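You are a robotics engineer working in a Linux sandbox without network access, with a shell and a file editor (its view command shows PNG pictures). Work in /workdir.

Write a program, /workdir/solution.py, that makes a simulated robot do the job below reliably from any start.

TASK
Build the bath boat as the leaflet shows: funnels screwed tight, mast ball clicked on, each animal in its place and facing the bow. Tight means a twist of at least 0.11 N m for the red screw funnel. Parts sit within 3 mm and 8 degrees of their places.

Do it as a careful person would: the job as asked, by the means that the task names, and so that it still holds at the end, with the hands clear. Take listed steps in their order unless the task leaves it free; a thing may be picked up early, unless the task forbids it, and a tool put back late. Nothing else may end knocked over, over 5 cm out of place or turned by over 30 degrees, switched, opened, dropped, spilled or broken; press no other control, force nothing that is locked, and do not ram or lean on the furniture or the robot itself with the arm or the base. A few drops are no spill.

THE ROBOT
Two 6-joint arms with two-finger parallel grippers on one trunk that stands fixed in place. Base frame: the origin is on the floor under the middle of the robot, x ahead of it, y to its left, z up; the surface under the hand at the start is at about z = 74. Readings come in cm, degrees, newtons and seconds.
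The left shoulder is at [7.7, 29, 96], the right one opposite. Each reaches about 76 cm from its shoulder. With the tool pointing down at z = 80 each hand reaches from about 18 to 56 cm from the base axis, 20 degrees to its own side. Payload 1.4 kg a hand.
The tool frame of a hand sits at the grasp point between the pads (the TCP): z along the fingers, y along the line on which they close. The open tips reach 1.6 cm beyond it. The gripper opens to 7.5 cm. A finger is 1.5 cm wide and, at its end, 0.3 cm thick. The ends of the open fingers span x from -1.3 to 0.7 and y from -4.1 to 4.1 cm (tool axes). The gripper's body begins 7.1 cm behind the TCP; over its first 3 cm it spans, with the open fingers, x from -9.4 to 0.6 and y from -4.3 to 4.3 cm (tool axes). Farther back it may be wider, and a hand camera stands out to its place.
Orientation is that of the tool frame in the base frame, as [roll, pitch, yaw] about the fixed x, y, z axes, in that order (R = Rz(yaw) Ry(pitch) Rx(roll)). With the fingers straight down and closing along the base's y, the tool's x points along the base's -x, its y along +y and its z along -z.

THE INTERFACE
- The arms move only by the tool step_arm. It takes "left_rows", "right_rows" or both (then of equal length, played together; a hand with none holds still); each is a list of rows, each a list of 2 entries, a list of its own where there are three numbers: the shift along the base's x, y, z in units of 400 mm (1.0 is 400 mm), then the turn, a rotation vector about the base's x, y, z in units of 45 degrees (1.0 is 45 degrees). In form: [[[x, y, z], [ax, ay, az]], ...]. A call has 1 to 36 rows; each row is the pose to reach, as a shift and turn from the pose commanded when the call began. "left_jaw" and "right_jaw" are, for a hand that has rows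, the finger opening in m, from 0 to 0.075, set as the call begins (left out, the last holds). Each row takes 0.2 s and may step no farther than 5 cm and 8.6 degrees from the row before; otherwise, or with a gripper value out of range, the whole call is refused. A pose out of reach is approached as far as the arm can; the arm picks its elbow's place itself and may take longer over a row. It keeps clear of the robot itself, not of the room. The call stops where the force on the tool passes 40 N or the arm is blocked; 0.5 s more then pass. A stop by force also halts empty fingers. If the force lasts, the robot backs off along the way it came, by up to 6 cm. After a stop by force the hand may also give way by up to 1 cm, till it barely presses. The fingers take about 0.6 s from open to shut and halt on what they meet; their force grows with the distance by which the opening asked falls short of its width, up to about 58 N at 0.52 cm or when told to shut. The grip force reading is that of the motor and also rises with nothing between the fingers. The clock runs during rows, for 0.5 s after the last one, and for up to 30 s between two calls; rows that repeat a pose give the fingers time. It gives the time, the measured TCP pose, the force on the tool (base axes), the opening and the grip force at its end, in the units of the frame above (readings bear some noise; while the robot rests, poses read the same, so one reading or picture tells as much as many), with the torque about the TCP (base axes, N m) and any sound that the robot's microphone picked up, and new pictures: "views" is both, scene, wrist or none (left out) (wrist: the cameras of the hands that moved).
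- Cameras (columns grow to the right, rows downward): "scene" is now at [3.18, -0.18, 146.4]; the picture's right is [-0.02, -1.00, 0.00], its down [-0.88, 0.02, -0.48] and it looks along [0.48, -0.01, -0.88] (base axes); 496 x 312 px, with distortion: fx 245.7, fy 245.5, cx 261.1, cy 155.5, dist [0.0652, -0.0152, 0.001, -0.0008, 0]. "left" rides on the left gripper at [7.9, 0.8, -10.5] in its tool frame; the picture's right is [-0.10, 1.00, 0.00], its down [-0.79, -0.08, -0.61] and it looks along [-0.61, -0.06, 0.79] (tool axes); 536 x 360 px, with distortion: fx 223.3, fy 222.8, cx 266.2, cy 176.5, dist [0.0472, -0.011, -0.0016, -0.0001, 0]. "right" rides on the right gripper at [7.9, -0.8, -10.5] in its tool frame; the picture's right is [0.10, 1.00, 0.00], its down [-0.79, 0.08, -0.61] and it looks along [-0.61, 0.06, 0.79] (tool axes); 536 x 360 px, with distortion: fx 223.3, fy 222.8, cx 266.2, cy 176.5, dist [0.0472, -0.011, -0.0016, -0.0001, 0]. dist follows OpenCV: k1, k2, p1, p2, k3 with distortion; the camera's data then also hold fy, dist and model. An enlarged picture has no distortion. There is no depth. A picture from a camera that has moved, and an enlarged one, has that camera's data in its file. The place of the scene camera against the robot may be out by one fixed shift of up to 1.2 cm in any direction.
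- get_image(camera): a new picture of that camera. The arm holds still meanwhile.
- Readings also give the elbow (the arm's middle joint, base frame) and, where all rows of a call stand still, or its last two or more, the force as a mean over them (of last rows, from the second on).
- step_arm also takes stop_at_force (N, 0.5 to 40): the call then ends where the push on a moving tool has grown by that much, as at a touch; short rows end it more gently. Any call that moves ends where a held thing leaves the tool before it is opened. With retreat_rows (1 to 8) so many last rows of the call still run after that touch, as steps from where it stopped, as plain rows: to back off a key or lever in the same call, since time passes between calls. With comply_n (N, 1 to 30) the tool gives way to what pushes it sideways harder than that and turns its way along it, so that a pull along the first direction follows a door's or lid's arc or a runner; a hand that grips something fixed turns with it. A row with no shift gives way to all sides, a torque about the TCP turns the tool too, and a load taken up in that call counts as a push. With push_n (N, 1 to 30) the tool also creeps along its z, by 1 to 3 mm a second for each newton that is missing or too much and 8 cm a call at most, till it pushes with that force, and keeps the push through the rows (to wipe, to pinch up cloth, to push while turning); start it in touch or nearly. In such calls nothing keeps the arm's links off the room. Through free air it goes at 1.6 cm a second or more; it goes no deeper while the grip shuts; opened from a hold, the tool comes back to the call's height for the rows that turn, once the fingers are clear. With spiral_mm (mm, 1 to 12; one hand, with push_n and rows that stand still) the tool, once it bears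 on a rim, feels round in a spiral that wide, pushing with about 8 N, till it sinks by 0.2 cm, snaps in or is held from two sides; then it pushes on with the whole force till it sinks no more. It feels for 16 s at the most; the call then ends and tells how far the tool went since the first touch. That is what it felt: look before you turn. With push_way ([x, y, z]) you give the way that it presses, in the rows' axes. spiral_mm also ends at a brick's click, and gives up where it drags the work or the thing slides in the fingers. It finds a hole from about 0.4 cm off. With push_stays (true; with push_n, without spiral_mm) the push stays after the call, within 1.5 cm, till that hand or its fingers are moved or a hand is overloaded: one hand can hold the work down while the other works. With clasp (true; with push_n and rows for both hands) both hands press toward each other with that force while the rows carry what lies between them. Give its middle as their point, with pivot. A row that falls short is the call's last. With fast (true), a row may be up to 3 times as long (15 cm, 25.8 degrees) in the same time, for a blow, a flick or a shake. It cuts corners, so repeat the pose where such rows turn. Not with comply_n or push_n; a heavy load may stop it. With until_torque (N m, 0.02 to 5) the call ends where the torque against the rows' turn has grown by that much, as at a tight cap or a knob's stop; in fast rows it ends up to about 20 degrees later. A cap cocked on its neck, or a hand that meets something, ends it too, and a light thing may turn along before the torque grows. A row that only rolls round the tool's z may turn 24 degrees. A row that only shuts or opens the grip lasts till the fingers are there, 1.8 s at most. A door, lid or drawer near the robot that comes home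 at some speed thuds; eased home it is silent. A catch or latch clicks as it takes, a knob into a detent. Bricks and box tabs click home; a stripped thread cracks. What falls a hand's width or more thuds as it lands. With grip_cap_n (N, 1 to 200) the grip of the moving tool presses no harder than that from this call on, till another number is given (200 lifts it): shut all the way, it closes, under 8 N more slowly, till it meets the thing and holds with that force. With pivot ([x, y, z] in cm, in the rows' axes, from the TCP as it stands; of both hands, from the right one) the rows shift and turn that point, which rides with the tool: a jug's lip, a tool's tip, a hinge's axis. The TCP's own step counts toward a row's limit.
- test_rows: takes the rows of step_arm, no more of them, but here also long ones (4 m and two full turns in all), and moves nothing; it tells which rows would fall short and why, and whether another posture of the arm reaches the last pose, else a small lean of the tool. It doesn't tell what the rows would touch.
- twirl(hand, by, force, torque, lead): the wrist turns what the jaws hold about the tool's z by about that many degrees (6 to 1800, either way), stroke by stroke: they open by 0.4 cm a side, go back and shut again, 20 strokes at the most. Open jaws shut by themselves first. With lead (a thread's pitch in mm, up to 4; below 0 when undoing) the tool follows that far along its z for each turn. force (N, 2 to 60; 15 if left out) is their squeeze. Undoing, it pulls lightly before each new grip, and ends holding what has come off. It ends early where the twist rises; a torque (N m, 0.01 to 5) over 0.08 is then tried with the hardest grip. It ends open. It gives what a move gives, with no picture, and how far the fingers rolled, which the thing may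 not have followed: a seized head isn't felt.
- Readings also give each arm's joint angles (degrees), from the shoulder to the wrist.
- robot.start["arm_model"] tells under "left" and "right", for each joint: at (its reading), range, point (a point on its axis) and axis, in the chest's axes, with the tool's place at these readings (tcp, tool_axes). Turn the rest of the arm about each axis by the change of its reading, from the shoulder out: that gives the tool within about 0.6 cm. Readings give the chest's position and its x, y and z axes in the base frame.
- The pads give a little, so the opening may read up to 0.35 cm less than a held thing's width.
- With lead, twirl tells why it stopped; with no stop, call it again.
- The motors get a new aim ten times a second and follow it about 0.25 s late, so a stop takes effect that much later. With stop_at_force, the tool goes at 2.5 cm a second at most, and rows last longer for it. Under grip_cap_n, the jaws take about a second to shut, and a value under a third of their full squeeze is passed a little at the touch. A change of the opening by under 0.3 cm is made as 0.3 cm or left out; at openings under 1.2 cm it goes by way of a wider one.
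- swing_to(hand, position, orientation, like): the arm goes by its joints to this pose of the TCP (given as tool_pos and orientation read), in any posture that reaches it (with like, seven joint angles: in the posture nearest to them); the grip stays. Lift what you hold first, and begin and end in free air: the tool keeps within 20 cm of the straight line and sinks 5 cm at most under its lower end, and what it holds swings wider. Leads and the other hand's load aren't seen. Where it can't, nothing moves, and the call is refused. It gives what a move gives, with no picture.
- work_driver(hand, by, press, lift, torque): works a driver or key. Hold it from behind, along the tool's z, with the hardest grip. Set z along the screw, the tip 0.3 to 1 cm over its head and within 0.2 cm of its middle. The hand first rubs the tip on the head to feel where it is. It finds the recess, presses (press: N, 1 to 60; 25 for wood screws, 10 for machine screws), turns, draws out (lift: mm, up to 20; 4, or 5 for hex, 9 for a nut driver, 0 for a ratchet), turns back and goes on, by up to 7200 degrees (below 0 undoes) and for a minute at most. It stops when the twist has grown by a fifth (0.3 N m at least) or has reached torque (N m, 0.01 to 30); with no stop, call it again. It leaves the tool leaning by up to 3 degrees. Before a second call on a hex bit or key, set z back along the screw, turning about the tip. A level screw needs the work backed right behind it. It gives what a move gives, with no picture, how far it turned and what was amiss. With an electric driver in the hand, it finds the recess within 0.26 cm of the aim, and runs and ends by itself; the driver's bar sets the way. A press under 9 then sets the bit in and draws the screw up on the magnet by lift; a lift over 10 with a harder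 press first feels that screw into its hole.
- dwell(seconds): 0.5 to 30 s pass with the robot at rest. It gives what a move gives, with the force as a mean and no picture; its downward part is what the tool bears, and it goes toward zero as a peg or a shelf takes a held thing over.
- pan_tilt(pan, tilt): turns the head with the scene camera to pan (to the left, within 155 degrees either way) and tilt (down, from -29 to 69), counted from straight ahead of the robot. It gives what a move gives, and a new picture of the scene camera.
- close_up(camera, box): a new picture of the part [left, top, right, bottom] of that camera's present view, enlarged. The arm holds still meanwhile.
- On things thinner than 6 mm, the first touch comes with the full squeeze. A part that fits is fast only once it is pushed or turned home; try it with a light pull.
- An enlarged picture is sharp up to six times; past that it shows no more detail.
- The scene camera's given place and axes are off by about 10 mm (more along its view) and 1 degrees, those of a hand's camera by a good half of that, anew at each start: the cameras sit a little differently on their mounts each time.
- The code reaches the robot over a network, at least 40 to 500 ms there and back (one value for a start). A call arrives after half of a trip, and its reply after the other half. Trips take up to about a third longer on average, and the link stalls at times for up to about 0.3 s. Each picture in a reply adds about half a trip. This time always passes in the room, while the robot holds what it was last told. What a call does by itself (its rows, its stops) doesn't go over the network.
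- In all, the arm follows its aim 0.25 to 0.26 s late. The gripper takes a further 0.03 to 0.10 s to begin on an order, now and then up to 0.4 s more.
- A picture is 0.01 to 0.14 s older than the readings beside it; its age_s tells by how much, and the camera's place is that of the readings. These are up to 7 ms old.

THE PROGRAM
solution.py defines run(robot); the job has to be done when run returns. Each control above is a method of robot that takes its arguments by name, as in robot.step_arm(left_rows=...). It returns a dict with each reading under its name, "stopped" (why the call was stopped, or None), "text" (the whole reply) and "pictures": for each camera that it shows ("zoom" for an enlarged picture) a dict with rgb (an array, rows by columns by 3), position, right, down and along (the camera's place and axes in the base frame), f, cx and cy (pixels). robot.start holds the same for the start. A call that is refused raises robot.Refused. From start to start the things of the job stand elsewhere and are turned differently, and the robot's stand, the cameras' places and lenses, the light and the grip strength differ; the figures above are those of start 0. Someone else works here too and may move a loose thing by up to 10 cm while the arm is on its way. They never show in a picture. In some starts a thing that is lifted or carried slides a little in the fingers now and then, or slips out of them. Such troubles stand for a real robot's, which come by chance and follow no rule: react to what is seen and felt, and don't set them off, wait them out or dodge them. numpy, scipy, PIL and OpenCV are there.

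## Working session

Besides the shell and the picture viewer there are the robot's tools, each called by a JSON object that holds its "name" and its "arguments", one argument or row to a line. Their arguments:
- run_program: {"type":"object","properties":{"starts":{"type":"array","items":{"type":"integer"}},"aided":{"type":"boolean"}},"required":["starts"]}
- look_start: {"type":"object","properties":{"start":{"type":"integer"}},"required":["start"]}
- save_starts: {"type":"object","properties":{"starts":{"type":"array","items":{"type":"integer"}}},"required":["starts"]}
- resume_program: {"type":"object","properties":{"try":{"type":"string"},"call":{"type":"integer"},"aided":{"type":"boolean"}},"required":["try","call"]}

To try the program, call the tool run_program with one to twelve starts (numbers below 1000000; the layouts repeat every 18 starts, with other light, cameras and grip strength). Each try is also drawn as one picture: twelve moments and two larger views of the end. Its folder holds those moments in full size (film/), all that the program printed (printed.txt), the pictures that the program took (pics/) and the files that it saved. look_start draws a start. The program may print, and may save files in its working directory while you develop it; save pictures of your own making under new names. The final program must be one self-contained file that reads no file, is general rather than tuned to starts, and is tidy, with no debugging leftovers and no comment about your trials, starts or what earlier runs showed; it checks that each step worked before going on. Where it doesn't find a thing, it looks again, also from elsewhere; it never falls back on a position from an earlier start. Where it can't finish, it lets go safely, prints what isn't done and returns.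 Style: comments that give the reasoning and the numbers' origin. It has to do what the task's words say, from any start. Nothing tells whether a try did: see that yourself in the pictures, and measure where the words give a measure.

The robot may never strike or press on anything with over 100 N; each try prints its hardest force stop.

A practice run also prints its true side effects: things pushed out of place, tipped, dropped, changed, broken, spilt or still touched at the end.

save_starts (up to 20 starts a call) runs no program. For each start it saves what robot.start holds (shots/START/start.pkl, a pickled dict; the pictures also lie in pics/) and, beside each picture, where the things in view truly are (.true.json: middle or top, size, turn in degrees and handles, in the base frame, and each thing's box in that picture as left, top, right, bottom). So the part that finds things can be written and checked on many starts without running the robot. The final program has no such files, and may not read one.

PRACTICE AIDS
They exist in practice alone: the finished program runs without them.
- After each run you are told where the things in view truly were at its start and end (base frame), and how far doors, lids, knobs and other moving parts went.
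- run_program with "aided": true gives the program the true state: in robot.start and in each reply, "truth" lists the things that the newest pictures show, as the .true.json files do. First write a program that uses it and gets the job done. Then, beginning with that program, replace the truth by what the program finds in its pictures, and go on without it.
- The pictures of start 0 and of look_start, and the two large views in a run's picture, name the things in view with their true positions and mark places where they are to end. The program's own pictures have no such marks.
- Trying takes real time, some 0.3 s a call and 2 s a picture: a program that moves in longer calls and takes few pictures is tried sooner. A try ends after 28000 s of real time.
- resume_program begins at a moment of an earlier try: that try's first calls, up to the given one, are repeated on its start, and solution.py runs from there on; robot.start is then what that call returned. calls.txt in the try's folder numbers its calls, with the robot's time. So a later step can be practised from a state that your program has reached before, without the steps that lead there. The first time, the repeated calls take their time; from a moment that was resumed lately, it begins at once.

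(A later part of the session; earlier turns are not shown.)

```bash
cd /workdir && cat src/10_geom.py src/45_arm.py src/60_planner.py
```

```text
import collections
import contextlib
import copy
import itertools
import math

import cv2
import numpy as np
from scipy.linalg import block_diag

cv2.setNumThreads(1)

TABLE = 74.0   # height of the table top in the base frame (cm)


# --------------------------------------------------------------------------
# Poses: 4 x 4 matrices in cm. Angles given as numbers are degrees.
# --------------------------------------------------------------------------

def rotation(vector):
    return cv2.Rodrigues(np.asarray(vector, float))[0]


def rotation_vector(R):
    v = 0.5 * np.array([R[2, 1] - R[1, 2], R[0, 2] - R[2, 0], R[1, 0] - R[0, 1]])
    sine, cosine = math.sqrt(v @ v), 0.5 * (R[0, 0] + R[1, 1] + R[2, 2] - 1)
    if cosine < -0.99:
        return cv2.Rodrigues(np.ascontiguousarray(R))[0].ravel()
    return v * (math.atan2(sine, cosine) / sine if sine > 1e-9 else 1.0)


def about(axis, degrees):
    return rotation(np.eye(3)['xyz'.index(axis)] * math.radians(degrees))


def pose(p=(0, 0, 0), R=None):
    T = np.eye(4)
    T[:3, 3] = p
    if R is not None:
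        T[:3, :3] = R
    return T


def upright(x, y, z, yaw=0.0):
    return pose((x, y, z), about('z', yaw))


def inverse(T):
    return pose(-T[:3, :3].T @ T[:3, 3], T[:3, :3].T)


def apply(T, points):
    return np.asarray(points, float) @ T[:3, :3].T + T[:3, 3]


def shifted(T, d):
    return pose(T[:3, 3] + d, T[:3, :3])


def raised(T, dz):
    return shifted(T, (0, 0, dz))


def difference(A, B):
    """Shift (cm) and turn (rad) that take pose B to pose A, in their common axes."""
    return np.concatenate([A[:3, 3] - B[:3, 3], rotation_vector(A[:3, :3] @ B[:3, :3].T)])


def nudged(T, d):
    return pose(T[:3, 3] + d[:3], rotation(d[3:]) @ T[:3, :3])


def between(A, B, share):
    return nudged(A, difference(B, A) * share)


def yaw_of(T):
    return math.degrees(math.atan2(T[1, 0], T[0, 0]))


def lean_of(T):
    return math.degrees(math.acos(min(1.0, max(-1.0, T[2, 2]))))


def slant_of(hands):
    """Degrees by which the fingers are off straight down, for an array of poses."""
    return np.degrees(np.arccos(np.clip(-hands[..., 2, 2], -1, 1)))


def wrapped(degrees, period=360.0):
    return (degrees + period / 2) % period - period / 2


def length(v):
    return float(np.linalg.norm(v))


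def unit(v):
    return v / np.maximum(np.linalg.norm(v, axis=-1, keepdims=True), 1e-12)


def hand_pose(p, yaw=0.0, tilt=0.0):
    """Fingers down, closing level. At yaw 0 the camera is on the robot's side; a positive
    tilt swings the fingertips away from the camera, which adds reach."""
    return pose(p, about('z', yaw) @ about('y', -tilt) @ np.diag([-1.0, 1.0, -1.0]))


# --------------------------------------------------------------------------
# One arm: where its hand truly is, and how to move it against its friction
# --------------------------------------------------------------------------

class Trouble(Exception):
    """A move didn't go as planned; the step it belongs to looks again and starts over."""


class Failure(Exception):
    """A step can't be done, and trying again won't help."""


class Stopped(Trouble):
    """The robot ended a call early."""


class Arm:
    # A sliding joint trails its command by this much (measured in slow back-and-forth moves).
    BAND = np.radians([0.3, 0.58, 0.4, 0.48, 0.53, 0.45])
    # Ways to back up with shoulder, elbow and wrist so that each turns far enough to slide.
    BACKINGS = np.radians(list(itertools.product(np.arange(-3, -0.9, 0.1), np.arange(-3, -0.5, 0.15),
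                                                 np.arange(0.8, 5, 0.15))))
    # Sag and friction make a stroke miss by no more than this (cm, rad); beyond it the hand has met something.
    MOST_BIAS = np.array([0.4, 0.4, 0.7, 0.02, 0.02, 0.02])
    # The joints' stiffness in N m per rad, from how far they give under a push.
    STIFFNESS = np.array([80.0, 80, 80, 10, 10, 10])
    USUAL_GRAVITY = np.array([0, 8, 5.5, 0.2, 0, 0])
    # What calibration finds: six joint offsets, the sag of shoulder and elbow per N m, and the
    # shift (cm) and tilt of the arm's foot. Their usual values, and how far they may be off.
    USUAL_ERRORS = np.radians([0] * 6 + [0.05, 0.05] + [0] * 5)
    ERROR_SPREAD = np.concatenate([np.radians([0.5, 0.5, 0.5, 3, 3, 3, 0.03, 0.04]), (1.2, 0.5, 0.4), (0.01, 0.01)])

    def __init__(self, robot, side):
        start = robot.start
        self.robot, self.side, self.sign = robot, side, 1 if side == 'left' else -1
        self.linkage = Linkage(start['arm_model'][side], np.array(start['chest position']))
        self.errors = self.USUAL_ERRORS.copy()
        self.drift = np.zeros(6)      # what the last look added to the hand's pose, good nearby
        self.drift_at = np.zeros(3)
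        self.bias = np.zeros(6)       # added to commands: shift in base axes, turn in tool axes
        self.free_bias = np.zeros(6)  # the same without a load
        self.hand = Frame(np.eye(4), shape=hand_shape())
        self.fingers = [Frame(np.eye(4), self.hand, shape=finger_shape(s)) for s in (1, -1)]
        self.forearm = Frame(np.eye(4), shape=Shape().prism(circle(4.5, n=8), -3, 28, 'any'))
        self.trail = collections.deque(maxlen=80)   # the latest commands
        self.cornered = False         # the robot has held the arm back from itself
        self.shunned = []             # postures in which the present step has gone wrong
        self.fumbles = 0              # how often the held part has failed to find its place
        self.held = self.load_doubt = self.load_support = self.load_width = self.taken_at = None
        self.take_readings(start)
        self.aim, self.target = self.linkage.forward(self.q), self.q.copy()
        self.nominal_mount = inverse(self.aim) @ camera_pose(start['pictures'][side])
        self.camera = Frame(self.nominal_mount, self.hand)

    # ---- the hand's true pose ----

    def error_terms(self, q):
        """How the offsets and the sag tell on the six joints."""
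        load = self.linkage.gravity(q) - self.USUAL_GRAVITY
        return np.column_stack([np.eye(6), np.diag(load)[:, 1:3]])

    def footing(self):
        base = self.linkage.base
        return pose(base + self.errors[8:11], rotation((*self.errors[11:], 0))) @ pose(-base)

    def modelled(self, q):
        return self.footing() @ self.linkage.forward(q + self.error_terms(q) @ self.errors[:8])

    def jacobian(self, q, point=None):
        """The linkage's, for the true arm and a true point."""
        return self.linkage.jacobian(q + self.errors[:6], point if point is None else point - self.errors[8:11])

    def error_jacobian(self, q, point):
        """How each calibrated error moves a point that rides with the hand."""
        tilts = np.vstack([np.cross(np.eye(3)[:2], point - self.linkage.base).T, np.eye(3)[:, :2]])
        return np.column_stack([self.jacobian(q, point) @ self.error_terms(q), np.eye(6)[:, :3], tilts])

    def posture(self, T):
        """Joint readings at which the hand truly is at T."""
        near = length(T[:3, 3] - self.drift_at) < 14
        q = self.linkage.backward(inverse(self.footing()) @ (nudged(T, -self.drift) if near else T))
        return q - self.error_terms(q) @ self.errors[:8]

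    def postures(self, poses):
        """The same for many poses, without the small terms."""
        return self.linkage.backward(inverse(self.footing()) @ poses) - self.errors[:6]

    def take_readings(self, reply):
        roll, pitch, yaw = reply[self.side + '_orientation']
        self.q = self.linkage.backward(
            pose(reply[self.side + '_tool_pos'], about('z', yaw) @ about('y', pitch) @ about('x', roll)))
        self.opening = reply[self.side + '_grip_width']
        self.twist = reply[self.side + '_wrist_torque'][2]
        self.force = np.array(reply[self.side + '_force'])
        self.update_frames()

    def update_frames(self):
        T = self.modelled(self.q)
        if length(T[:3, 3] - self.drift_at) > 14:
            self.drift = np.zeros(6)
        self.hand.local = nudged(T, self.drift)
        for finger, side in zip(self.fingers, (1, -1)):
            finger.local = pose((0, side * self.opening / 2, 0))
        _, elbow, wrist, _ = self.linkage.joints(self.q)
        self.forearm.local = pose(elbow, turns(2, self.q[0]) @ turns(1, self.q[1] + self.q[2]))

    def keep_drift(self):
        """Remember where a fit has put the hand."""
        drift = difference(self.hand.local, self.modelled(self.q))
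        if length(drift - self.drift) > 1e-6:
            self.drift, self.drift_at = drift, self.hand.local[:3, 3].copy()

    # ---- motion ----

    def send(self, commands, **options):
        """Play joint commands, one a row."""
        poses = [self.aim]
        self.trail.extend(commands)
        for T in self.linkage.forward(np.array(commands)):
            q = self.linkage.backward(pose(T[:3, 3] + self.bias[:3], T[:3, :3] @ rotation(self.bias[3:])))
            T = self.linkage.forward(np.clip(q, Linkage.LOW - 0.05, Linkage.HIGH + 0.05))
            last, d = poses[-1], difference(T, poses[-1])
            n = int(max(length(d[:3]) / 4.8, math.degrees(length(d[3:])) / 8.3)) + 1   # a row's limits
            poses += [between(last, T, (k + 1) / n) for k in range(n)]
        poses = poses[1:]
        while poses:
            moves = [difference(T, self.aim) for T in poses[:36]]
            moves = list(itertools.takewhile(lambda d: length(d[3:]) < 2.8, moves))
            rows = [[list(d[:3] / 40), list(np.degrees(d[3:]) / 45)] for d in moves]
            try:
                reply = self.robot.step_arm(**{self.side + '_rows': rows}, **options)
            except self.robot.Refused as refusal:
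                self.settle()
                raise Trouble(f'a move was refused ({refusal})')
            self.aim, poses = poses[len(rows) - 1], poses[len(rows):]
            self.take_readings(reply)
            self.cornered = any('out of reach' in key for key in reply)
            if reply['stopped'] or self.cornered:
                self.aim = self.linkage.forward(self.q)   # after a stop, the robot's own aim is about there
                self.settle()
                raise Stopped(f"the {self.side} arm stopped short ({reply['stopped'] or 'out of reach'})")
        return reply

    def back_off(self):
        """3 cm back along the last rows. At the edge of what the robot allows, any other way may fall short too."""
        way = np.array(self.trail)
        gaps = np.linalg.norm(self.linkage.forward(way)[:, :3, 3] - self.aim[:3, 3], axis=1)
        clear = np.flatnonzero(gaps[:gaps.argmin()] > 3)
        self.shunned.append(way[-1])
        if len(clear):
            self.follow([way[clear[-1]]] * 2)

    def bearing(self, force):
        """What the joints' commands need on top for the TCP to bear straight down with that
        force (N). Simply aiming below the work would also push it sideways."""
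        return -force / 100 * self.jacobian(self.q)[2] / self.STIFFNESS

    def follow(self, postures, force=0.0, **options):
        """Go through postures, each joint led by its friction band while it has to move."""
        postures = np.array(postures)
        steps = np.diff(np.vstack([self.target, postures]), axis=0)
        moving = np.abs(steps).sum(0) > math.radians(0.2)
        reply = self.send(postures + np.sign(steps) * moving * self.BAND + self.bearing(force), **options)
        self.target = postures[-1]
        return reply

    def travel(self, corners, pace=3.0, **options):
        """Go by the joints through these postures, easing in and out, at pace cm a row at most."""
        corners = np.array([self.target] + list(corners))
        places = self.linkage.forward(corners)[:, :3, 3]
        spans = np.maximum(np.linalg.norm(np.diff(places, axis=0), axis=1) / pace,
                           np.degrees(np.abs(np.diff(corners, axis=0))).max(1) / (2 * pace)) + 1e-6
        marks = np.concatenate([[0], np.cumsum(spans)])
        t = np.arange(1, int(marks[-1]) + 5)
        speed = np.minimum(1, np.minimum(t, t[::-1]) / 4)
        at = np.cumsum(speed) / speed.sum() * marks[-1]
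        self.follow(np.column_stack([np.interp(at, marks, column) for column in corners.T]), **options)

    def slide(self, T, pace=0.6, **options):
        """A straight line to the true pose T, at pace cm a row."""
        A, B = self.linkage.forward(self.target), self.linkage.forward(self.posture(T))
        d = difference(B, A)
        n = int(max(length(d[:3]), math.degrees(length(d[3:])) / 4) / pace) + 2
        self.follow([self.linkage.backward(between(A, B, (k + 1) / n)) for k in range(n)], **options)

    def stroke(self, T, rise=1.2, free=True, tip=None):
        """Arrive exactly. From rest the joints break loose by half a degree at a time, but a
        short brisk stroke in which every joint slides ends within about 0.4 mm each time. So
        the hand backs up by rise and comes down again, while azimuth and wrist move against
        each other so that the tip keeps to its line. In free air the miss is learnt."""
        q = self.posture(T)
        J = turns(2, -q[0]) @ self.jacobian(q, tip)[:3]   # outward, sideways and upward
        out, _, up = J[:, 1:4] @ self.BACKINGS.T
        back = np.radians([0.45, 0, 0, 0, 0, 1])
        back[1:4] = self.BACKINGS[np.argmin((out / 0.05) ** 2 + ((up - rise) / 0.15) ** 2
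                                            + (self.BACKINGS.sum(1) / 0.03) ** 2)]
        back[4] = np.clip(-(J[1] @ back) / J[1, 4], -0.03, 0.03)
        lead = np.sign(back) * self.BAND
        top = q + back
        self.send([(self.target + top) / 2 + lead, top + lead, top + lead]
                  + [q + back * share - lead for share in (0.8, 0.6, 0.4, 0.2, 0)])
        self.target = q
        miss = difference(self.linkage.forward(q), self.linkage.forward(self.q))
        trace('stroke', self, miss, np.degrees(self.q - q).round(1), np.degrees(back).round(1))
        if free:
            gain = np.where(np.abs(miss) > [0.15] * 3 + [0.01] * 3, 0.9, 0.5)
            miss *= gain
            self.bias = np.clip(self.bias + np.concatenate([miss[:3], miss[3:] @ self.hand.T[:3, :3]]),
                                -self.MOST_BIAS, self.MOST_BIAS)

    def bear(self, forces):
        """Bears down where the hand stands, with one force a row."""
        return self.send([self.target + self.bearing(force) for force in forces])

    def settle(self):
        """Take the place where the arm stands as its target, so that it no longer presses."""
        self.target = self.q.copy()

    def set_jaws(self, opening, rows=4, **options):
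        """Open or shut (cm) without moving; the joints' commands go to the middle of their bands."""
        options[self.side + '_jaw'] = float(np.clip(opening, 0, 7.5)) / 100
        return self.send([self.target] * rows, **options)
# --------------------------------------------------------------------------
# Choosing the arm and the grip
# --------------------------------------------------------------------------

SPARE = 0.7     # room (cm) beside each finger on the way to a part
RELEASE = 0.45  # and when it is let go
SWEEP = 180     # degrees of one screwing stroke


class Seat:
    """Where a part goes: a pose on its support (None: the table), and the height over that
    pose at which it first meets what it goes into or over, with its point (in its own axes) that does. It is let go when it has fall (cm) still to go."""

    def __init__(self, support, local, entry=0.0, point=(0, 0, 0), fall=0.0):
        self.support, self.local, self.entry, self.fall = support, local, entry, fall
        self.point = np.array(point, float)

    @property
    def T(self):
        return self.local if self.support is None else self.support.T @ self.local


def drop_bad_grips(kind):
    """Keeps the grips in which the open hand doesn't touch the part itself, nor the table if
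    the part always stands. A hand that is only a little too low is raised."""
    lowest = (hand_middles(kind.grips, kind.widths)[..., 2] - HAND[:, 3]).min(1)
    for poses in (kind.approaches, kind.grips):
        poses[:, 2, 3] += np.where(lowest > -0.2, np.clip(0.08 - lowest, 0, None), 0)
    middles = hand_middles(kind.approaches, kind.widths + 2 * RELEASE)
    good = (clearance(middles, HAND[:, 3], part_columns(Part('', kind))) > 0) & ((lowest > -0.2) | bool(kind.rests))
    for name in ('approaches', 'grips', 'widths', 'costs'):
        setattr(kind, name, getattr(kind, name)[good])


def posture_costs(arm, poses, openings, columns, rise, least=0.2):
    """What speaks against each hand pose (inf: it can't be taken). The hand must also get
    to rise (cm) above it, and keep the least distance from everything."""
    q, above = arm.postures(poses), poses.copy()
    above[..., 2, 3] += rise
    above = arm.postures(above)
    margin, slant = np.minimum(arm.linkage.margin(q), arm.linkage.margin(above)), slant_of(poses)
    costs, good = np.full(margin.shape, np.inf), (margin > 5 * least) & (slant < 68 - 10 * least)
    if good.any():
        middles, radii = arm_spheres(arm, q[good], np.broadcast_to(openings, good.shape)[good])
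        room, height = clearance(middles, radii, columns, 1.5), over_table(middles, radii)
        sight = np.linspace(arm.camera.local[:3, 3], (0, 0, 0), 10)[1:-2] @ poses[good, :3, :3].transpose(0, 2, 1)
        view = clearance((sight + poses[good, None, :3, 3]).astype(np.float32), np.zeros(7, np.float32), columns, 0.8)
        # A slanting hand is imprecise, as are a nearly straight elbow and a wrist bent far to the side.
        costs[good] = (np.where((room < least) | (height < least - 0.4), np.inf, 2.5 * (1.5 - room) ** 2)
                       + 20 * np.maximum(0, 0.07 - height) + np.maximum(0, 1 - margin[good] / 8) + 3 * (0.8 - view)
                       + (slant[good] / 42) ** 2 + np.maximum(0, 35 - np.degrees(above[good, 2])) / 8
                       + q[good, 4] ** 2 + 0.1 * q[good, 5] ** 2
                       + sum(5 * np.exp(-10 * ((q[good] - bad) ** 2).sum(1)) for bad in arm.shunned))
    return costs


def awkwardness(sites):
    """The boat is best built broadside on, with the stern to the left, and near enough
    for the hands to come down straight on the mast's top and on the far socket."""
    return (0.3 * np.abs(sites[..., 0, 3] - 34) + 0.12 * np.abs(sites[..., 1, 3] + 3)
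            + 2 * np.abs(np.arctan2(sites[..., 0, 0], -sites[..., 1, 0])))


class Planner(Bench):
    def __init__(self, robot):
        super().__init__(robot)
        for kind in self.kinds.values():
            drop_bad_grips(kind)

    def free_arms(self):
        return [arm for arm in self.arms if arm.held is None]

    def holder(self, part):
        return next((arm for arm in self.arms if arm.held is part), None)

    def obstacles(self, arm, part):
        """The other arm counts only while it holds something else; otherwise it can make way."""
        return self.columns(arm, [part], self.other(arm).held not in (None, part))

    def pick_costs(self, arm, part, T):
        """A table of costs: the turns that leave the part as it is, by its grips."""
        kind = part.kind
        return kind.costs + posture_costs(arm, T @ kind.turns[:, None] @ kind.approaches,
                                          np.minimum(kind.widths + 2 * SPARE, 7.5), self.obstacles(arm, part), 0)

    def place_costs(self, arm, part, seat, anew=False):
        """The same for letting go. A part that is held has just the one grip, unless it is taken anew."""
        kind = part.kind
        grips, widths, least = kind.grips, kind.widths, 0.2
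        if part is arm.held and not anew:   # the grip is never quite as planned
            grips, widths, least = inverse(part.local)[None], arm.opening + 0.2, 0.0
        costs = posture_costs(arm, raised(seat.T, seat.fall) @ kind.turns[:, None] @ grips, np.minimum(widths + 2 * RELEASE, 7.5),
                              self.obstacles(arm, part), seat.entry + 1 - seat.fall, least)
        if seat.support is None:
            return costs
        if part.name == 'funnel':   # from there the hand has to turn clockwise
            costs = np.mean([np.roll(costs, k, 0) for k in range(SWEEP // ROUND + 1)], 0)
        # A slanting hand sees the seat edge on, and its wrist gives way when it has to press.
        harmless, scale = (10, 4) if part.name == 'ball' else (20, 8)
        return costs + (np.maximum(slant_of(grips) - harmless, 0) / scale) ** 2

    def later_costs(self, part, seat, arms):
        """For each arm, what its grips are going to cost at the seat, if there is one."""
        return {arm: self.place_costs(arm, part, seat, anew=True).min(0) if seat else 0 for arm in arms}

    def best_grip(self, part, later):
        """Cost, arm, and the numbers of the turn and of the grip that suit both ends."""
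        options = []
        for arm, costs in later.items():
            costs = costs + self.pick_costs(arm, part, part.T)
            options.append((costs.min(), arm, *np.unravel_index(costs.argmin(), costs.shape)))
        return min(options, key=lambda option: option[0])

    def standing_room(self, part, poses, without=()):
        """At each pose, the part's distance from the other things and its overhang at the table's front."""
        points = part.kind.points[apply(poses[0], part.kind.points)[:, 2] < TABLE + 6]
        points = (points @ poses[:, :3, :3].transpose(0, 2, 1) + poses[:, None, :3, 3]).astype(np.float32)
        columns = self.columns(self.arms[0], [other for other in self.parts if part in other.lineage()] + list(without), False)
        return (clearance(points, np.zeros(points.shape[1], np.float32), columns, 5),
                self.front - points[:, :, 0].min(1))

    def free_places(self, part, xs, ys, yaws, without=(), rest=np.eye(4)):
        """Poses on the table where the part could be put, and its distances from the others."""
        poses = np.array([upright(x, y, TABLE, yaw) for x in xs for y in ys for yaw in yaws]) @ rest
        room, overhang = self.standing_room(part, poses, without)
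        good = (room > 1) & (overhang <= part.kind.radius / 6)
        return poses[good], room[good]

    def stopover(self, part, seat, first=None):
        """Where to put a part down and take it anew if no one grip suits both ends, and the cost.
        first: for each arm that may do the first leg, what its grips cost where the part is now."""
        kind, holder = part.kind, self.holder(part)
        arms = self.free_arms() + ([holder] if holder else [])
        first = first or ({holder: 0} if holder else {arm: self.pick_costs(arm, part, part.T).min(0) for arm in arms})

        def search(poses, room, last):
            best = (np.inf, None)
            for tried, k in enumerate(np.argsort(self.random.uniform(0, 2, len(poses)) - room)[:600]):
                stop = Seat(None, poses[k])
                cost = min((costs + self.place_costs(arm, part, stop)).min() for arm, costs in first.items())
                cost += 0.1 * (5 - room[k]) ** 2
                if cost < best[0]:
                    cost += min((costs + self.pick_costs(arm, part, stop.T)).min() for arm, costs in last.items())
                    best = min(best, (cost, stop), key=lambda option: option[0])
                if tried > 60 and best[0] < 4 + tried / 30:
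                    break
            return best

        xs, ys = np.arange(self.front, 57, 2.5), np.arange(-42, 43, 3.0)
        best = search(*self.free_places(part, xs, ys, [0] if kind.symmetry == ROUND else range(0, kind.symmetry, 15)),
                      self.later_costs(part, seat, arms))
        if best[1] is None and kind.rests and (slant_of(inverse(part.local)) > 56 if holder else not standing(part.T)):
            # It can't be stood up as it lies, so it is first laid down in a handier way.
            places = [self.free_places(part, xs[::2], ys[::2], range(0, 360, 30), rest=rest) for rest in kind.rests]
            best = search(*map(np.concatenate, zip(*places)),
                          {arm: np.where(slant_of(kind.grips) < 52, 3, np.inf) for arm in arms})
        return best

    def viewpoint(self, arm, target, elevations, groups, columns, taken=np.zeros(3)):
        """A posture in which the hand's camera looks down at the target by that many degrees and
        sees most of each group of points. taken: another camera's line of sight, to be crossed."""
        bearing, elevation, distance, aside, ahead = self.random.uniform(
            (0, elevations[0], 20, -40, 0), (360, elevations[1], 38, 40, 30), (3000, 5)).T
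        sights = (turns(2, np.radians(bearing)) @ turns(1, np.radians(elevation)))[:, :, 0]
        poses = np.array([hand_pose(*row) for row in zip(target - distance[:, None] * sights, bearing + aside,
                                                         90 - elevation - ahead)]) @ pose(-arm.camera.local[:3, 3])
        cameras, q = poses @ arm.camera.local, arm.postures(poses)
        # Only the top third of the picture is free of the hand's own fingers.
        u, v = (arm.eye.lens.pixels(np.einsum('nij,ni->nj', cameras[:, :3, :3], sights)) / arm.eye.lens.size).T
        usable = np.flatnonzero((np.abs(u - 0.5) < 0.33) & (np.abs(v - 0.22) < 0.1) & (arm.linkage.margin(q) > 5)
                                & (q[:, 2] < math.radians(125)))
        if len(usable):
            middles, radii = arm_spheres(arm, q[usable], arm.opening)
            usable = usable[(clearance(middles, radii, columns, 4) > 3.5) & (over_table(middles, radii) > 6)][:70]
        things = [thing for thing in self.scenery() if arm.hand not in thing.lineage() and thing is not arm.forearm]
        points = np.vstack(groups)
        weights = [1 / (4 + np.sum((group - target) ** 2, 1)) for group in groups]
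        weights = block_diag(*[weight / weight.sum() for weight in weights])
        costs = {k: distance[k] / 25 + (sights[k] @ taken) ** 2 + 0.1 * q[k, 4] ** 2
                 - 4 * np.sqrt(weights @ visible(arm.eye.lens, cameras[k], points, things)).sum() for k in usable}
        for k in sorted(costs, key=costs.get)[:8]:
            if route(arm, q[k], self.columns(arm, other_arm=self.other(arm).held is not None))[0] > 1.5:
                return costs[k], q[k]
        return np.inf, None

    def building_sites(self):
        """Poses for the hull where the deck lay at first, or close by; the best one first."""
        x, y = self.first_seen[0][:2, 3]
        poses, room = self.free_places(self.hull, x + np.arange(-6, 12), y + np.arange(-12, 13, 1.5),
                                       (-102, -96, -90, -84, -78), [self.deck] * (not self.hull.done))
        return poses[np.argsort(awkwardness(poses) + 0.35 * np.maximum(3.5 - room, 0) ** 2)]

    def seat(self, part):
        hull, deck = self.hull, self.deck
        placed = {other.name: other for other in self.parts if other.done}
        second = part.name in placed
        animal, _, piece = part.name.partition(' ')
        if piece == 'body':
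            return Seat(deck, upright(*SOCKETS[animal], DECK_TOP - SOCKET_DEPTH), SOCKET_DEPTH)
        if piece == 'head':
            body = placed[animal + ' body']
            return Seat(body, pose((0, 0, body.kind.height - PEG)), PEG)
        if part.name == 'mast':
            return Seat(deck, pose((MAST_X, 0, DECK_TOP - SOCKET_DEPTH)), SOCKET_DEPTH)
        if part.name in ('buoy', 'pennant', 'ball'):
            z = {'buoy': 1.6 + 1.2 * second, 'pennant': 8.5, 'ball': 11.55}[part.name]
            return Seat(placed['mast'], pose((0, 0, z)), 12.7 - z)
        if part.name == 'ballast':
            return Seat(hull, pose((1.5, 0, 0.45)), 0.8, fall=0.25)
        if part.name == 'wheel':   # its paddles enter between the bearings before the axle does
            return Seat(hull, pose((-16.8, 0, 1.06)), 3.45, (0, 0, 2.11), 0.8)
        x, z = {'deck': (0, 4.5), 'cabin': (-7.5, 4.5 + DECK_TOP), 'roof': (-7.5, 8.5 + DECK_TOP),
                'funnel': (POSTS[not second], 9.5 + DECK_TOP)}[part.name]
        return Seat(hull, pose((x, 0, z)), 12.3 - z, (-7.5 if part is deck else 0, 0, 0))
```

```bash
cd /workdir && cat src/70_handling.py src/80_job.py src/90_run.py
```

```text
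# --------------------------------------------------------------------------
# Picking and placing
# --------------------------------------------------------------------------

PITCH = 0.2          # of the funnels' thread (cm), from how far they sink with each turn
THREAD = 1.2         # and its length
TIGHT = 0.2          # N m: nearly twice what is asked, since the twist is read only roughly
ROLL_FRICTION = 0.08  # what the wrist's torque reads while it turns freely


class Handler(Seeker):
    def over(self, part, hand):
        """By how much the hand must rise for its fingertips to be level with the part's top."""
        return max(part.points()[:, 2].max() - apply(hand, (0, 0, 1.6))[2], 0) + 0.3

    def grasp(self, part, later):
        """Shuts on the part with the arm and the grip that suit what comes later.
        Gives the arm, and the hand's pose in the part's axes."""
        kind = part.kind
        for attempt in range(4):
            cost, arm, turn, k = self.best_grip(part, later)
            if cost == np.inf:
                raise Trouble(f'the {part.name} is out of reach')
            planned = part.T @ kind.turns[turn] @ kind.approaches[k]
            self.make_way(arm)
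            self.go(arm, lifted(arm, arm.posture(planned), min(self.over(part, planned), 7) + 2.5))
            arm.set_jaws(kind.widths[k] + 2 * SPARE)
            arm.stroke(arm.modelled(arm.target))
            self.refind(arm, part)
            goal = part.T @ kind.turns[turn] @ kind.approaches[k]
            change = difference(goal, planned)
            if (length(change[:3]) < 1.5 and length(change[3:]) < 0.25 * (1 + attempt)
                    and self.pick_costs(arm, part, part.T)[turn, k] < np.inf):
                break
            if self.best_grip(part, {arm: later[arm]})[0] < cost + 2:
                later = {arm: later[arm]}
        else:
            raise Trouble(f"the {part.name} doesn't keep still")
        self.come_down(arm, part, goal)
        miss = inverse(goal) @ arm.hand.T
        arm.set_jaws(0, 6, grip_cap_n=kind.squeeze)
        trace('grip', part, arm, cost, 'tilt', 180 - lean_of(goal), 'miss', miss[:3, 3], 'width', kind.widths[k], arm.opening,
              np.degrees(arm.q).round())
        if arm.opening < 0.6 * kind.widths[k] - 0.1:
            arm.set_jaws(kind.widths[k] + 2 * SPARE)
            arm.shunned.append(arm.q)
            raise Trouble(f'the fingers missed the {part.name}')
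        # The pads centre the part between them and square it up; the rest of the miss stays.
        stays = pose(miss[:3, 3] * (1, 0, 1), rotation(rotation_vector(miss[:3, :3]) * (0, 1, 0)))
        return arm, kind.grips[k] @ stays

    def come_down(self, arm, part, goal):
        q = arm.posture(goal)
        arm.stroke(arm.modelled(lifted(arm, q, self.over(part, goal) + 0.5)))
        arm.slide(arm.modelled(lifted(arm, q, 0.6)))
        arm.stroke(goal, free=False)
        arm.settle()

    def leave(self, arm, part):
        arm.slide(arm.modelled(lifted(arm, arm.target, min(self.over(part, arm.hand.T), 7) + 1.5)))

    def pick(self, part, later):
        arm, grip = self.grasp(part, later)
        part.parent, part.local, arm.held = arm.hand, inverse(grip), part
        arm.free_bias, arm.load_width, arm.taken_at, arm.fumbles = arm.bias.copy(), arm.opening, arm.q, 0
        arm.load_doubt, arm.load_support = grip_doubt(part, (0.15, 0.06, 0.15), (1.5, 2, 3)), 0.0
        arm.slide(arm.modelled(lifted(arm, arm.target, 3)))
        self.check_load(arm)
        return arm

    def let_go(self, arm, seat):
        """Opens just enough, and leaves straight upward."""
        part, arm.bias = arm.held, arm.free_bias
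        arm.settle()
        arm.set_jaws(arm.opening + 0.2 + 2 * RELEASE)
        part.attach(seat.support)
        part.local = raised(part.local, -max(misfit(part, seat)[0][2], 0) if seat.fall else 0)
        arm.held = None
        self.leave(arm, part)

    def tow_plan(self):
        """A better site to which the boat can slide freely, one of the parts that the posts
        run through as a handle, and what that handle's grips cost on the way."""
        hull, start = self.hull, self.hull.local
        handles = [part for part in self.parts if part.done and part.name in ('hull', 'deck', 'cabin', 'roof')]
        for site in self.building_sites()[:150:3]:
            way = np.array([between(start, site, share) for share in np.linspace(0, 1, 30)])
            room = self.standing_room(hull, way)[0]
            if awkwardness(site) < awkwardness(start) - 0.5 and room.min() > min(room[0], 1) - 0.2:
                later = {handle: dict.fromkeys(self.free_arms(), 0) for handle in handles}
                for hull.local, handle, arm in itertools.product(way[14::15], handles, self.free_arms()):
                    later[handle][arm] += self.pick_costs(arm, handle, handle.T)
                hull.local = start
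                costs = {handle: self.best_grip(handle, later[handle])[0] for handle in handles}
                handle = min(costs, key=costs.get)
                if costs[handle] < np.inf:
                    return site, handle, later[handle]

    def tow(self, site, handle, later):
        hull = self.hull
        arm, _ = self.grasp(handle, later)
        start, hold = hull.local, inverse(hull.local) @ arm.hand.T
        self.site, self.boat_moved = site, True
        try:
            arm.follow([arm.posture(between(start, site, share) @ hold) for share in np.linspace(0, 1, 36)[1:]])
        finally:
            hull.local = levelled(arm.hand.T @ inverse(hold))
            arm.settle()
            arm.set_jaws(arm.opening + 2 * SPARE)
        trace('tow', handle, arm, start, site, hull.local)
        self.leave(arm, handle)

    def trim(self, pennant):
        """Under the ball the pennant can't be lifted any more. The fingers turn it
        by closing on its flag where that ought to be, 20 degrees at a time."""
        seat, opening = self.seat(pennant), 4.0

        def pinches():
            turn = misfit(pennant, seat)[2]
            return seat.T @ upright(0, 0, 0, turn - np.clip(turn, -20, 20)) @ np.array(
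                [row[0] for row in grips((-2.9, 0, 2.3), 0, (0, 180), (0.6,))])

        costs = [posture_costs(arm, pinches(), opening, self.obstacles(arm, pennant), 0) for arm in self.arms]
        number, k = np.unravel_index(np.argmin(costs), np.shape(costs))
        arm = self.arms[number]
        if np.min(costs) == np.inf:
            raise Trouble("the pennant's flag is out of reach")
        self.make_way(arm)
        self.go(arm, lifted(arm, arm.posture(pinches()[k]), 4))
        arm.set_jaws(opening)
        arm.stroke(arm.modelled(arm.target))
        self.refind(arm, pennant)
        self.come_down(arm, pennant, pinches()[k])
        arm.set_jaws(0.25, 6)
        pennant.local = pennant.local @ upright(0, 0, 0, -np.clip(misfit(pennant, seat)[2], -20, 20))
        arm.set_jaws(opening)
        self.leave(arm, pennant)

    def place(self, arm, seat):
        part = arm.held
        costs = self.place_costs(arm, part, seat).ravel()
        if costs.min() == np.inf:
            raise Trouble(f"the {part.name} can't be put in place as it is held")
        part.local = part.local @ inverse(part.kind.turns[costs.argmin()])   # a turn that leaves it as it is

        def goal(height, aside=(0, 0), yaw=0):
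            """The hand's pose with the part that far over its seat."""
            if seat.support is None:
                return raised(seat.T, height) @ inverse(part.local)
            return seat.T @ upright(*aside, height, yaw) @ inverse(part.local)

        self.make_way(arm)
        if seat.support is not None:
            self.check_boat()
        self.go(arm, lifted(arm, arm.posture(goal(seat.entry + 1)), 2))
        arm.stroke(goal(seat.entry + 1), tip=apply(part.T, seat.point))
        if seat.support is not None or part.kind.rests:
            ends = [arm.posture(goal(0, yaw=-angle)) for angle in range(0, SWEEP * (part.name == 'funnel') + 1, 30)]
            self.post_observer(arm, part, apply(raised(seat.T, seat.entry), seat.point),
                               ends[:1] + [lifted(arm, q, max(9, seat.entry + 3)) for q in ends])
        if seat.support is None:
            self.check_load(arm)
            arm.stroke(goal(0.7))
            arm.slide(goal(-0.3), 0.3)
        else:
            part.support, part.home = seat.support, seat.local
            self.hover(arm, seat, goal)
            {'funnel': self.screw, 'ball': self.click}.get(part.name, self.insert)(arm, seat, goal)
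        self.let_go(arm, seat)
        if part.done:   # felt to be tight, or heard to click
            part.local = part.home
        else:
            self.confirm(arm, part, seat)
        if self.observer is not None:
            self.park(self.observer)

    def hover(self, arm, seat, goal):
        """Brings the held part to rest just over its seat."""
        for attempt in range(4):
            shift, lean, turn = self.measure(arm, seat)
            if attempt and length(shift[:2]) < 0.15 and lean < 2 and abs(turn) < 2:
                break
            if self.place_costs(arm, arm.held, seat).ravel()[0] == np.inf and (lean > 6 or abs(turn) > 6):
                raise Trouble(f'the {arm.held.name} has shifted too far in the fingers')
            arm.stroke(goal(seat.entry + 0.7), tip=apply(arm.held.T, seat.point))

    def enter(self, arm, seat, goal, entered):
        """Comes down, with 2 N at most, till the part has entered. A miss leaves it resting on
        the rim, where it is measured to aim better. Gives the aim that worked."""
        part, aside = arm.held, np.zeros(2)
        for attempt in range(12):
            # The cameras may be half a millimetre out, so later tries feel round their aim.
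            probe = 0.03 * math.sqrt(max(attempt - 2, 0)) * np.array([math.cos(2.4 * attempt), math.sin(2.4 * attempt)])
            arm.stroke(goal(seat.entry - 0.6, aside + probe), free=False, tip=apply(part.T, seat.point))
            trace('try', part, attempt, *misfit(part, seat), 'entry', seat.entry, 'aside', aside, probe)
            shift = self.measure(arm, seat)[0]
            if length(shift[:2]) < 0.4 and entered(shift):
                return aside + probe
            aside -= np.clip(0.3 * (shift[:2] - probe), -0.1, 0.1)
        arm.fumbles += 1
        arm.shunned.append(arm.q)
        raise Trouble(f"the {part.name} doesn't find its place")

    def insert(self, arm, seat, goal):
        aside = self.enter(arm, seat, goal, lambda shift: shift[2] < seat.entry - 0.28)
        arm.slide(goal(seat.fall or -0.4, aside), 0.4)
        for attempt in range(4):   # one that binds on the way is drawn back a little and set straight
            trace('down', arm.held, *misfit(arm.held, seat))
            if misfit(arm.held, seat)[0][2] < seat.fall + 0.2 or self.measure(arm, seat)[0][2] < seat.fall + 0.2:
                return
            arm.stroke(goal(seat.fall - 0.4 - 0.2 * attempt), free=False)
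        raise Trouble(f"the {arm.held.name} doesn't go down")

    def click(self, arm, seat, goal):
        """Presses the ball on, harder and harder till it is heard to take."""
        self.enter(arm, seat, goal, lambda shift: shift[2] < seat.entry - 0.4 and length(shift[:2]) < 0.15)
        arm.settle()
        arm.set_jaws(0, 3, grip_cap_n=200)
        for force in range(4, 33, 4):
            reply = arm.bear([force - 2, force, force])
            trace('press', force, arm.force, *misfit(arm.held, seat), np.degrees(arm.q - arm.target).round(1))
            heard = 'snap' in reply['text'] or 'click' in reply['text']
            if heard:
                break
        arm.bear(np.linspace(force, 0, 5))
        arm.held.done = heard or self.measure(arm, seat)[0][2] < 0.15
        if not arm.held.done:
            arm.fumbles += 1
            raise Trouble("the ball doesn't click on")

    def funnel_height(self, arm, seat, guess):
        """How far the funnel on its post has still to go."""
        part, grip = arm.held, arm.held.local
        part.parent, part.local = seat.support, raised(seat.local, guess)
        try:
            self.locate(arm, part, spread((0.03, 0.03, 0.06), (0.5, 0.5, 0.01)))
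            return misfit(part, seat)[0][2]
        except Trouble:
            return guess
        finally:
            part.parent, part.local = arm.hand, grip

    def screw(self, arm, seat, goal):
        """Runs the funnel down in half turns of the hand, then tightens it. Once it is on the
        thread, the hand never rises with it: the boat would come along."""
        part, height = arm.held, THREAD
        self.enter(arm, seat, goal, lambda shift: length(shift[:2]) < 0.08)

        def turn(angles, **options):
            """Gives whether the hand got there."""
            try:
                arm.follow([arm.posture(goal(height + PITCH * angle / 360, yaw=angle)) for angle in angles], **options)
            except Stopped:
                return False
            return True

        def tighten():
            """The boat would turn along at 0.13 N m; 10 N from above hold it for three times that."""
            arm.bear([3, 6, 10])
            twists = [0, 0]
            for angle in range(-3, -90, -3):
                if min(twists[-2:]) > TIGHT or not turn([angle + 1.5, angle], force=10):
                    break
                twists.append(arm.twist - ROLL_FRICTION)
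                trace('tighten', angle, arm.twist, arm.force, np.degrees(arm.q - arm.target).round(1))
            arm.settle()
            arm.bear([6, 3, 0])
            return min(twists[-2:]) > TIGHT

        home = False
        for _ in range(24):
            yaw = yaw_of(arm.hand.T)
            if home and height < 0.25:
                part.done = tighten()
                if part.done:
                    return
            else:   # slowly near the end, since the stop comes a quarter of a second late
                home = not turn(np.linspace(0, -SWEEP, 24 if height > 0.3 else 46)[1:], force=1.5, until_torque=0.06)
            angle = wrapped(yaw_of(arm.hand.T) - yaw + 90) - 90
            height = self.funnel_height(arm, seat, height + PITCH * angle / 360)
            trace('turn', angle, 'twist', arm.twist, 'height', height)
            arm.settle()
            arm.set_jaws(arm.load_width + 2 * SPARE)
            turn(np.linspace(angle, 0, 24))
            with contextlib.suppress(Stopped):
                arm.stroke(goal(height))
            arm.settle()
            arm.set_jaws(0, 6, grip_cap_n=40 if home else 12)
        self.let_go(arm, seat)
        raise Failure("a funnel doesn't get tight")
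# --------------------------------------------------------------------------
# The job
# --------------------------------------------------------------------------

# The leaflet's steps.
ORDER = (['hull', 'wheel', 'ballast', 'deck', 'cabin', 'roof', 'funnel', 'funnel', 'mast', 'buoy', 'buoy', 'pennant', 'ball']
         + [f'{animal} {piece}' for piece in ('body', 'head') for animal in ('giraffe', 'lion', 'fox')])
PATIENCE = 8   # troubles in one step


class Builder(Handler):
    def to_do(self):
        names = ORDER.copy()
        for part in self.parts:
            if part.done:
                names.remove(part.name)
        return names

    def build(self):
        """Takes the steps in their order, and repeats each till it has worked."""
        self.set_up()
        troubles, shaken, finished = collections.Counter(), not all(part.known for part in self.parts), False
        while not finished:
            left = len(self.to_do())
            try:
                if shaken:
                    self.recover()
                shaken = False
                trace('=====', len(ORDER) + 1 - len(self.to_do()), (self.to_do() + ['end'])[0])
                if self.hull.done and troubles[left] < 4:
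                    self.bring_boat_back()
                if self.to_do():
                    self.take_step(self.to_do()[0])
                else:
                    finished = self.check_work()
            except (Trouble, ValueError) as trouble:   # a fit that is left without data raises ValueError
                trace('TROUBLE', trouble)
                troubles[left] += 1
                if troubles[left] > PATIENCE:
                    raise Failure(trouble)
                shaken = True

    def take_step(self, name):
        if name == 'hull':
            self.bring_hull()
        else:
            for arm in self.arms:
                if arm.held is not None and arm.held.name != name:
                    self.put_down(arm, self.seat(self.deck) if arm.held is self.deck else None)
            self.install(name)
        for arm in self.arms:
            arm.shunned.clear()

    def bring_hull(self):
        """The deck lies where the boat is best built. The right hand holds it aside, in a grip
        with which it can be put down elsewhere, while the left one brings the hull there."""
        hull, deck, right = self.hull, self.deck, self.arms[1]
        sites = self.building_sites()
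        if not len(sites):
            raise Trouble('there is no room to build the boat')
        self.site = sites[0]
        if right.held is None:
            first, start = {right: self.pick_costs(right, deck, deck.T).min(0)}, hull.local
            hull.local = self.site
            later = self.later_costs(deck, self.stopover(deck, self.seat(deck), first)[1] or self.seat(deck), [right])
            hull.local = start
            self.pick(deck, later)
        edge = min(apply(T, hull.kind.points)[:, 1].min() for T in (hull.T, self.site))
        aside = lifted(right, right.target, TABLE + 17 - right.hand.T[2, 3])
        while apply(right.modelled(aside) @ deck.local, deck.kind.points)[:, 1].max() > edge - 6:
            aside[0] -= 0.03
        self.go(right, aside)
        self.move(hull, Seat(None, self.site))
        hull.done = True

    def bring_boat_back(self):
        """If someone has pushed it to the table's edge, or to where it is hard to reach."""
        plan = awkwardness(self.hull.T) > awkwardness(self.site) + 0.7 and self.tow_plan()
        if plan:
            self.tow(*plan)
            self.recover()

    def install(self, name):
        if len(self.free_arms()) == 2:
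            self.check_table()
        parts = [part for part in self.parts if part.name == name and not part.done and part.known]
        if not parts:
            raise Trouble(f"the {name} isn't to be seen")
        part = min(parts, key=lambda part: (part.parent is None, part.T[0, 3]))
        seat = self.seat(part)
        if self.holder(part) is None and seated(part, seat) and name != 'funnel':   # it has dropped into place
            part.attach(seat.support)
            part.support, part.home = seat.support, seat.local
        else:
            self.move(part, seat)
        part.done = True

    def move(self, part, seat):
        """From wherever the part stands to the seat, by way of a stopover if no one grip suits both."""
        for _ in range(5):
            arm = self.holder(part)
            if arm is None:
                self.make_room(part)
                later = self.later_costs(part, seat, self.free_arms())
                cost = self.best_grip(part, later)[0]
                detour, stop = self.stopover(part, seat) if cost > 8 else (np.inf, None)
                arm = self.pick(part, self.later_costs(part, stop, later) if detour + 5 < cost else later)
            cost = self.place_costs(arm, part, seat).min() + 6 * arm.fumbles ** 2
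            detour, stop = self.stopover(part, seat) if cost > 9 else (np.inf, None)
            if cost < detour + 5 or stop is None:
                return self.place(arm, seat)
            trace('stopover', part, stop.T, cost, detour)
            self.place(arm, stop)
        raise Trouble(f'no grip brings the {part.name} to its place')

    def make_room(self, part):
        """If no grip is to be had, neighbours that keep the fingers from the part are put elsewhere."""

        def cost_without(others):
            for other in others:
                other.known = False
            cost = self.best_grip(part, dict.fromkeys(self.free_arms(), 0))[0]
            for other in others:
                other.known = True
            return cost

        near = [other for other in self.parts if other.known and other.parent is None and not other.done
                and other is not part and length((other.T - part.T)[:3, 3]) < 16]
        while cost_without([]) == np.inf:
            if cost_without(near) == np.inf:
                part.doubt()
                raise Trouble(f'the {part.name} is out of reach')
            other = min(near, key=lambda other: (cost_without([other]), length((other.T - part.T)[:3, 3])))
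            near.remove(other)
            stop = self.stopover(other, None)[1]
            trace('make room', other, stop and stop.T)
            if stop is not None:
                self.put_down(self.pick(other, self.later_costs(other, stop, self.free_arms())))

    def put_down(self, arm, seat=None):
        """Wherever there is room, so that it can be taken again for the seat."""
        self.make_way(arm)
        self.check_load(arm)
        stop = self.stopover(arm.held, seat)[1]
        if stop is not None:
            self.place(arm, stop)

    def check_work(self):
        """The pennant and the heads are loose, and a hand may have brushed them since they were
        put on. Gives whether all are as they should be; if so, the hands are clear."""
        for part in [part for part in self.parts if part.name == 'pennant' or part.name.endswith('head')]:
            seat = self.seat(part)
            arm = self.look_from_above(apply(part.T, (0, 0, part.kind.height)), self.arms)
            if arm is None:
                continue
            self.post_observer(arm, part, apply(part.T, part.kind.middle), [arm.q])
            guesses = [part.local] + [seat.local @ upright(0, 0, 0, yaw) for yaw in (15, -15, 35, -35, 60, -60)]
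            support = self.locate(arm, part, spread(0.2, 4), guesses)
            trace('check', part, *misfit(part, seat), support)
            if part.name == 'pennant':
                if support > 0.4 and abs(misfit(part, seat)[2]) > 4.5:
                    self.trim(part)
                    raise Trouble("the pennant doesn't point aft")
            elif support < 0.4 or not seated(part, seat):
                part.done = False
                if support < 0.4:
                    part.doubt()
                raise Trouble(f"the {part.name} isn't in its place")
        for arm in self.arms:
            self.park(arm)
        return True

    def put_back(self, arm):
        """Whatever the fingers still hold goes back to where it was taken, to be looked for anew."""
        part = arm.held
        if arm.opening > 0.6 * arm.load_width:
            self.go(arm, lifted(arm, arm.taken_at, 3))
            arm.slide(arm.modelled(arm.taken_at))
        part.attach(None)
        part.known, arm.held, arm.bias = False, None, arm.free_bias
        arm.set_jaws(arm.load_width + 2 * SPARE)
        arm.slide(arm.modelled(lifted(arm, arm.target, 3)))

    def recover(self):
        """Back off, see what the hands still hold, and look for whatever is lost."""
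        for arm in self.arms:
            part = arm.held
            if part is not None and part.done:
                self.let_go(arm, Seat(part.support, part.home))
            elif arm.cornered:
                arm.back_off()
            if arm.held is not None and (arm.opening < 0.6 * arm.load_width or not part.known):
                self.put_back(arm)
        lost = self.boat_moved or not all(part.known for part in self.parts)
        for arm in sorted(self.arms, key=lambda arm: (arm.held is not None, -arm.hand.T[2, 3])):
            if self.room(arm, self.columns(arm, other_arm=False)) < 1.5:
                arm.slide(arm.modelled(lifted(arm, arm.target, 3)))
            if lost or arm.held is None:
                self.park(arm)
        if lost:
            self.search()

    def give_up(self):
        """Puts down what the hands hold, and takes them out of the way."""
        for arm in self.arms:
            with contextlib.suppress(Trouble):
                if arm.held is not None and arm.held.known:
                    self.put_down(arm)
            with contextlib.suppress(Trouble):
                if arm.held is not None:
                    self.put_back(arm)
                self.park(arm)
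def run(robot):
    builder = Builder(robot)
    try:
        builder.build()
        print('The boat is built.')
    except (Failure, Trouble) as reason:
        builder.give_up()
        print(f"Stopped: {reason}. Not done: {', '.join(builder.to_do()) or 'nothing'}.")
```

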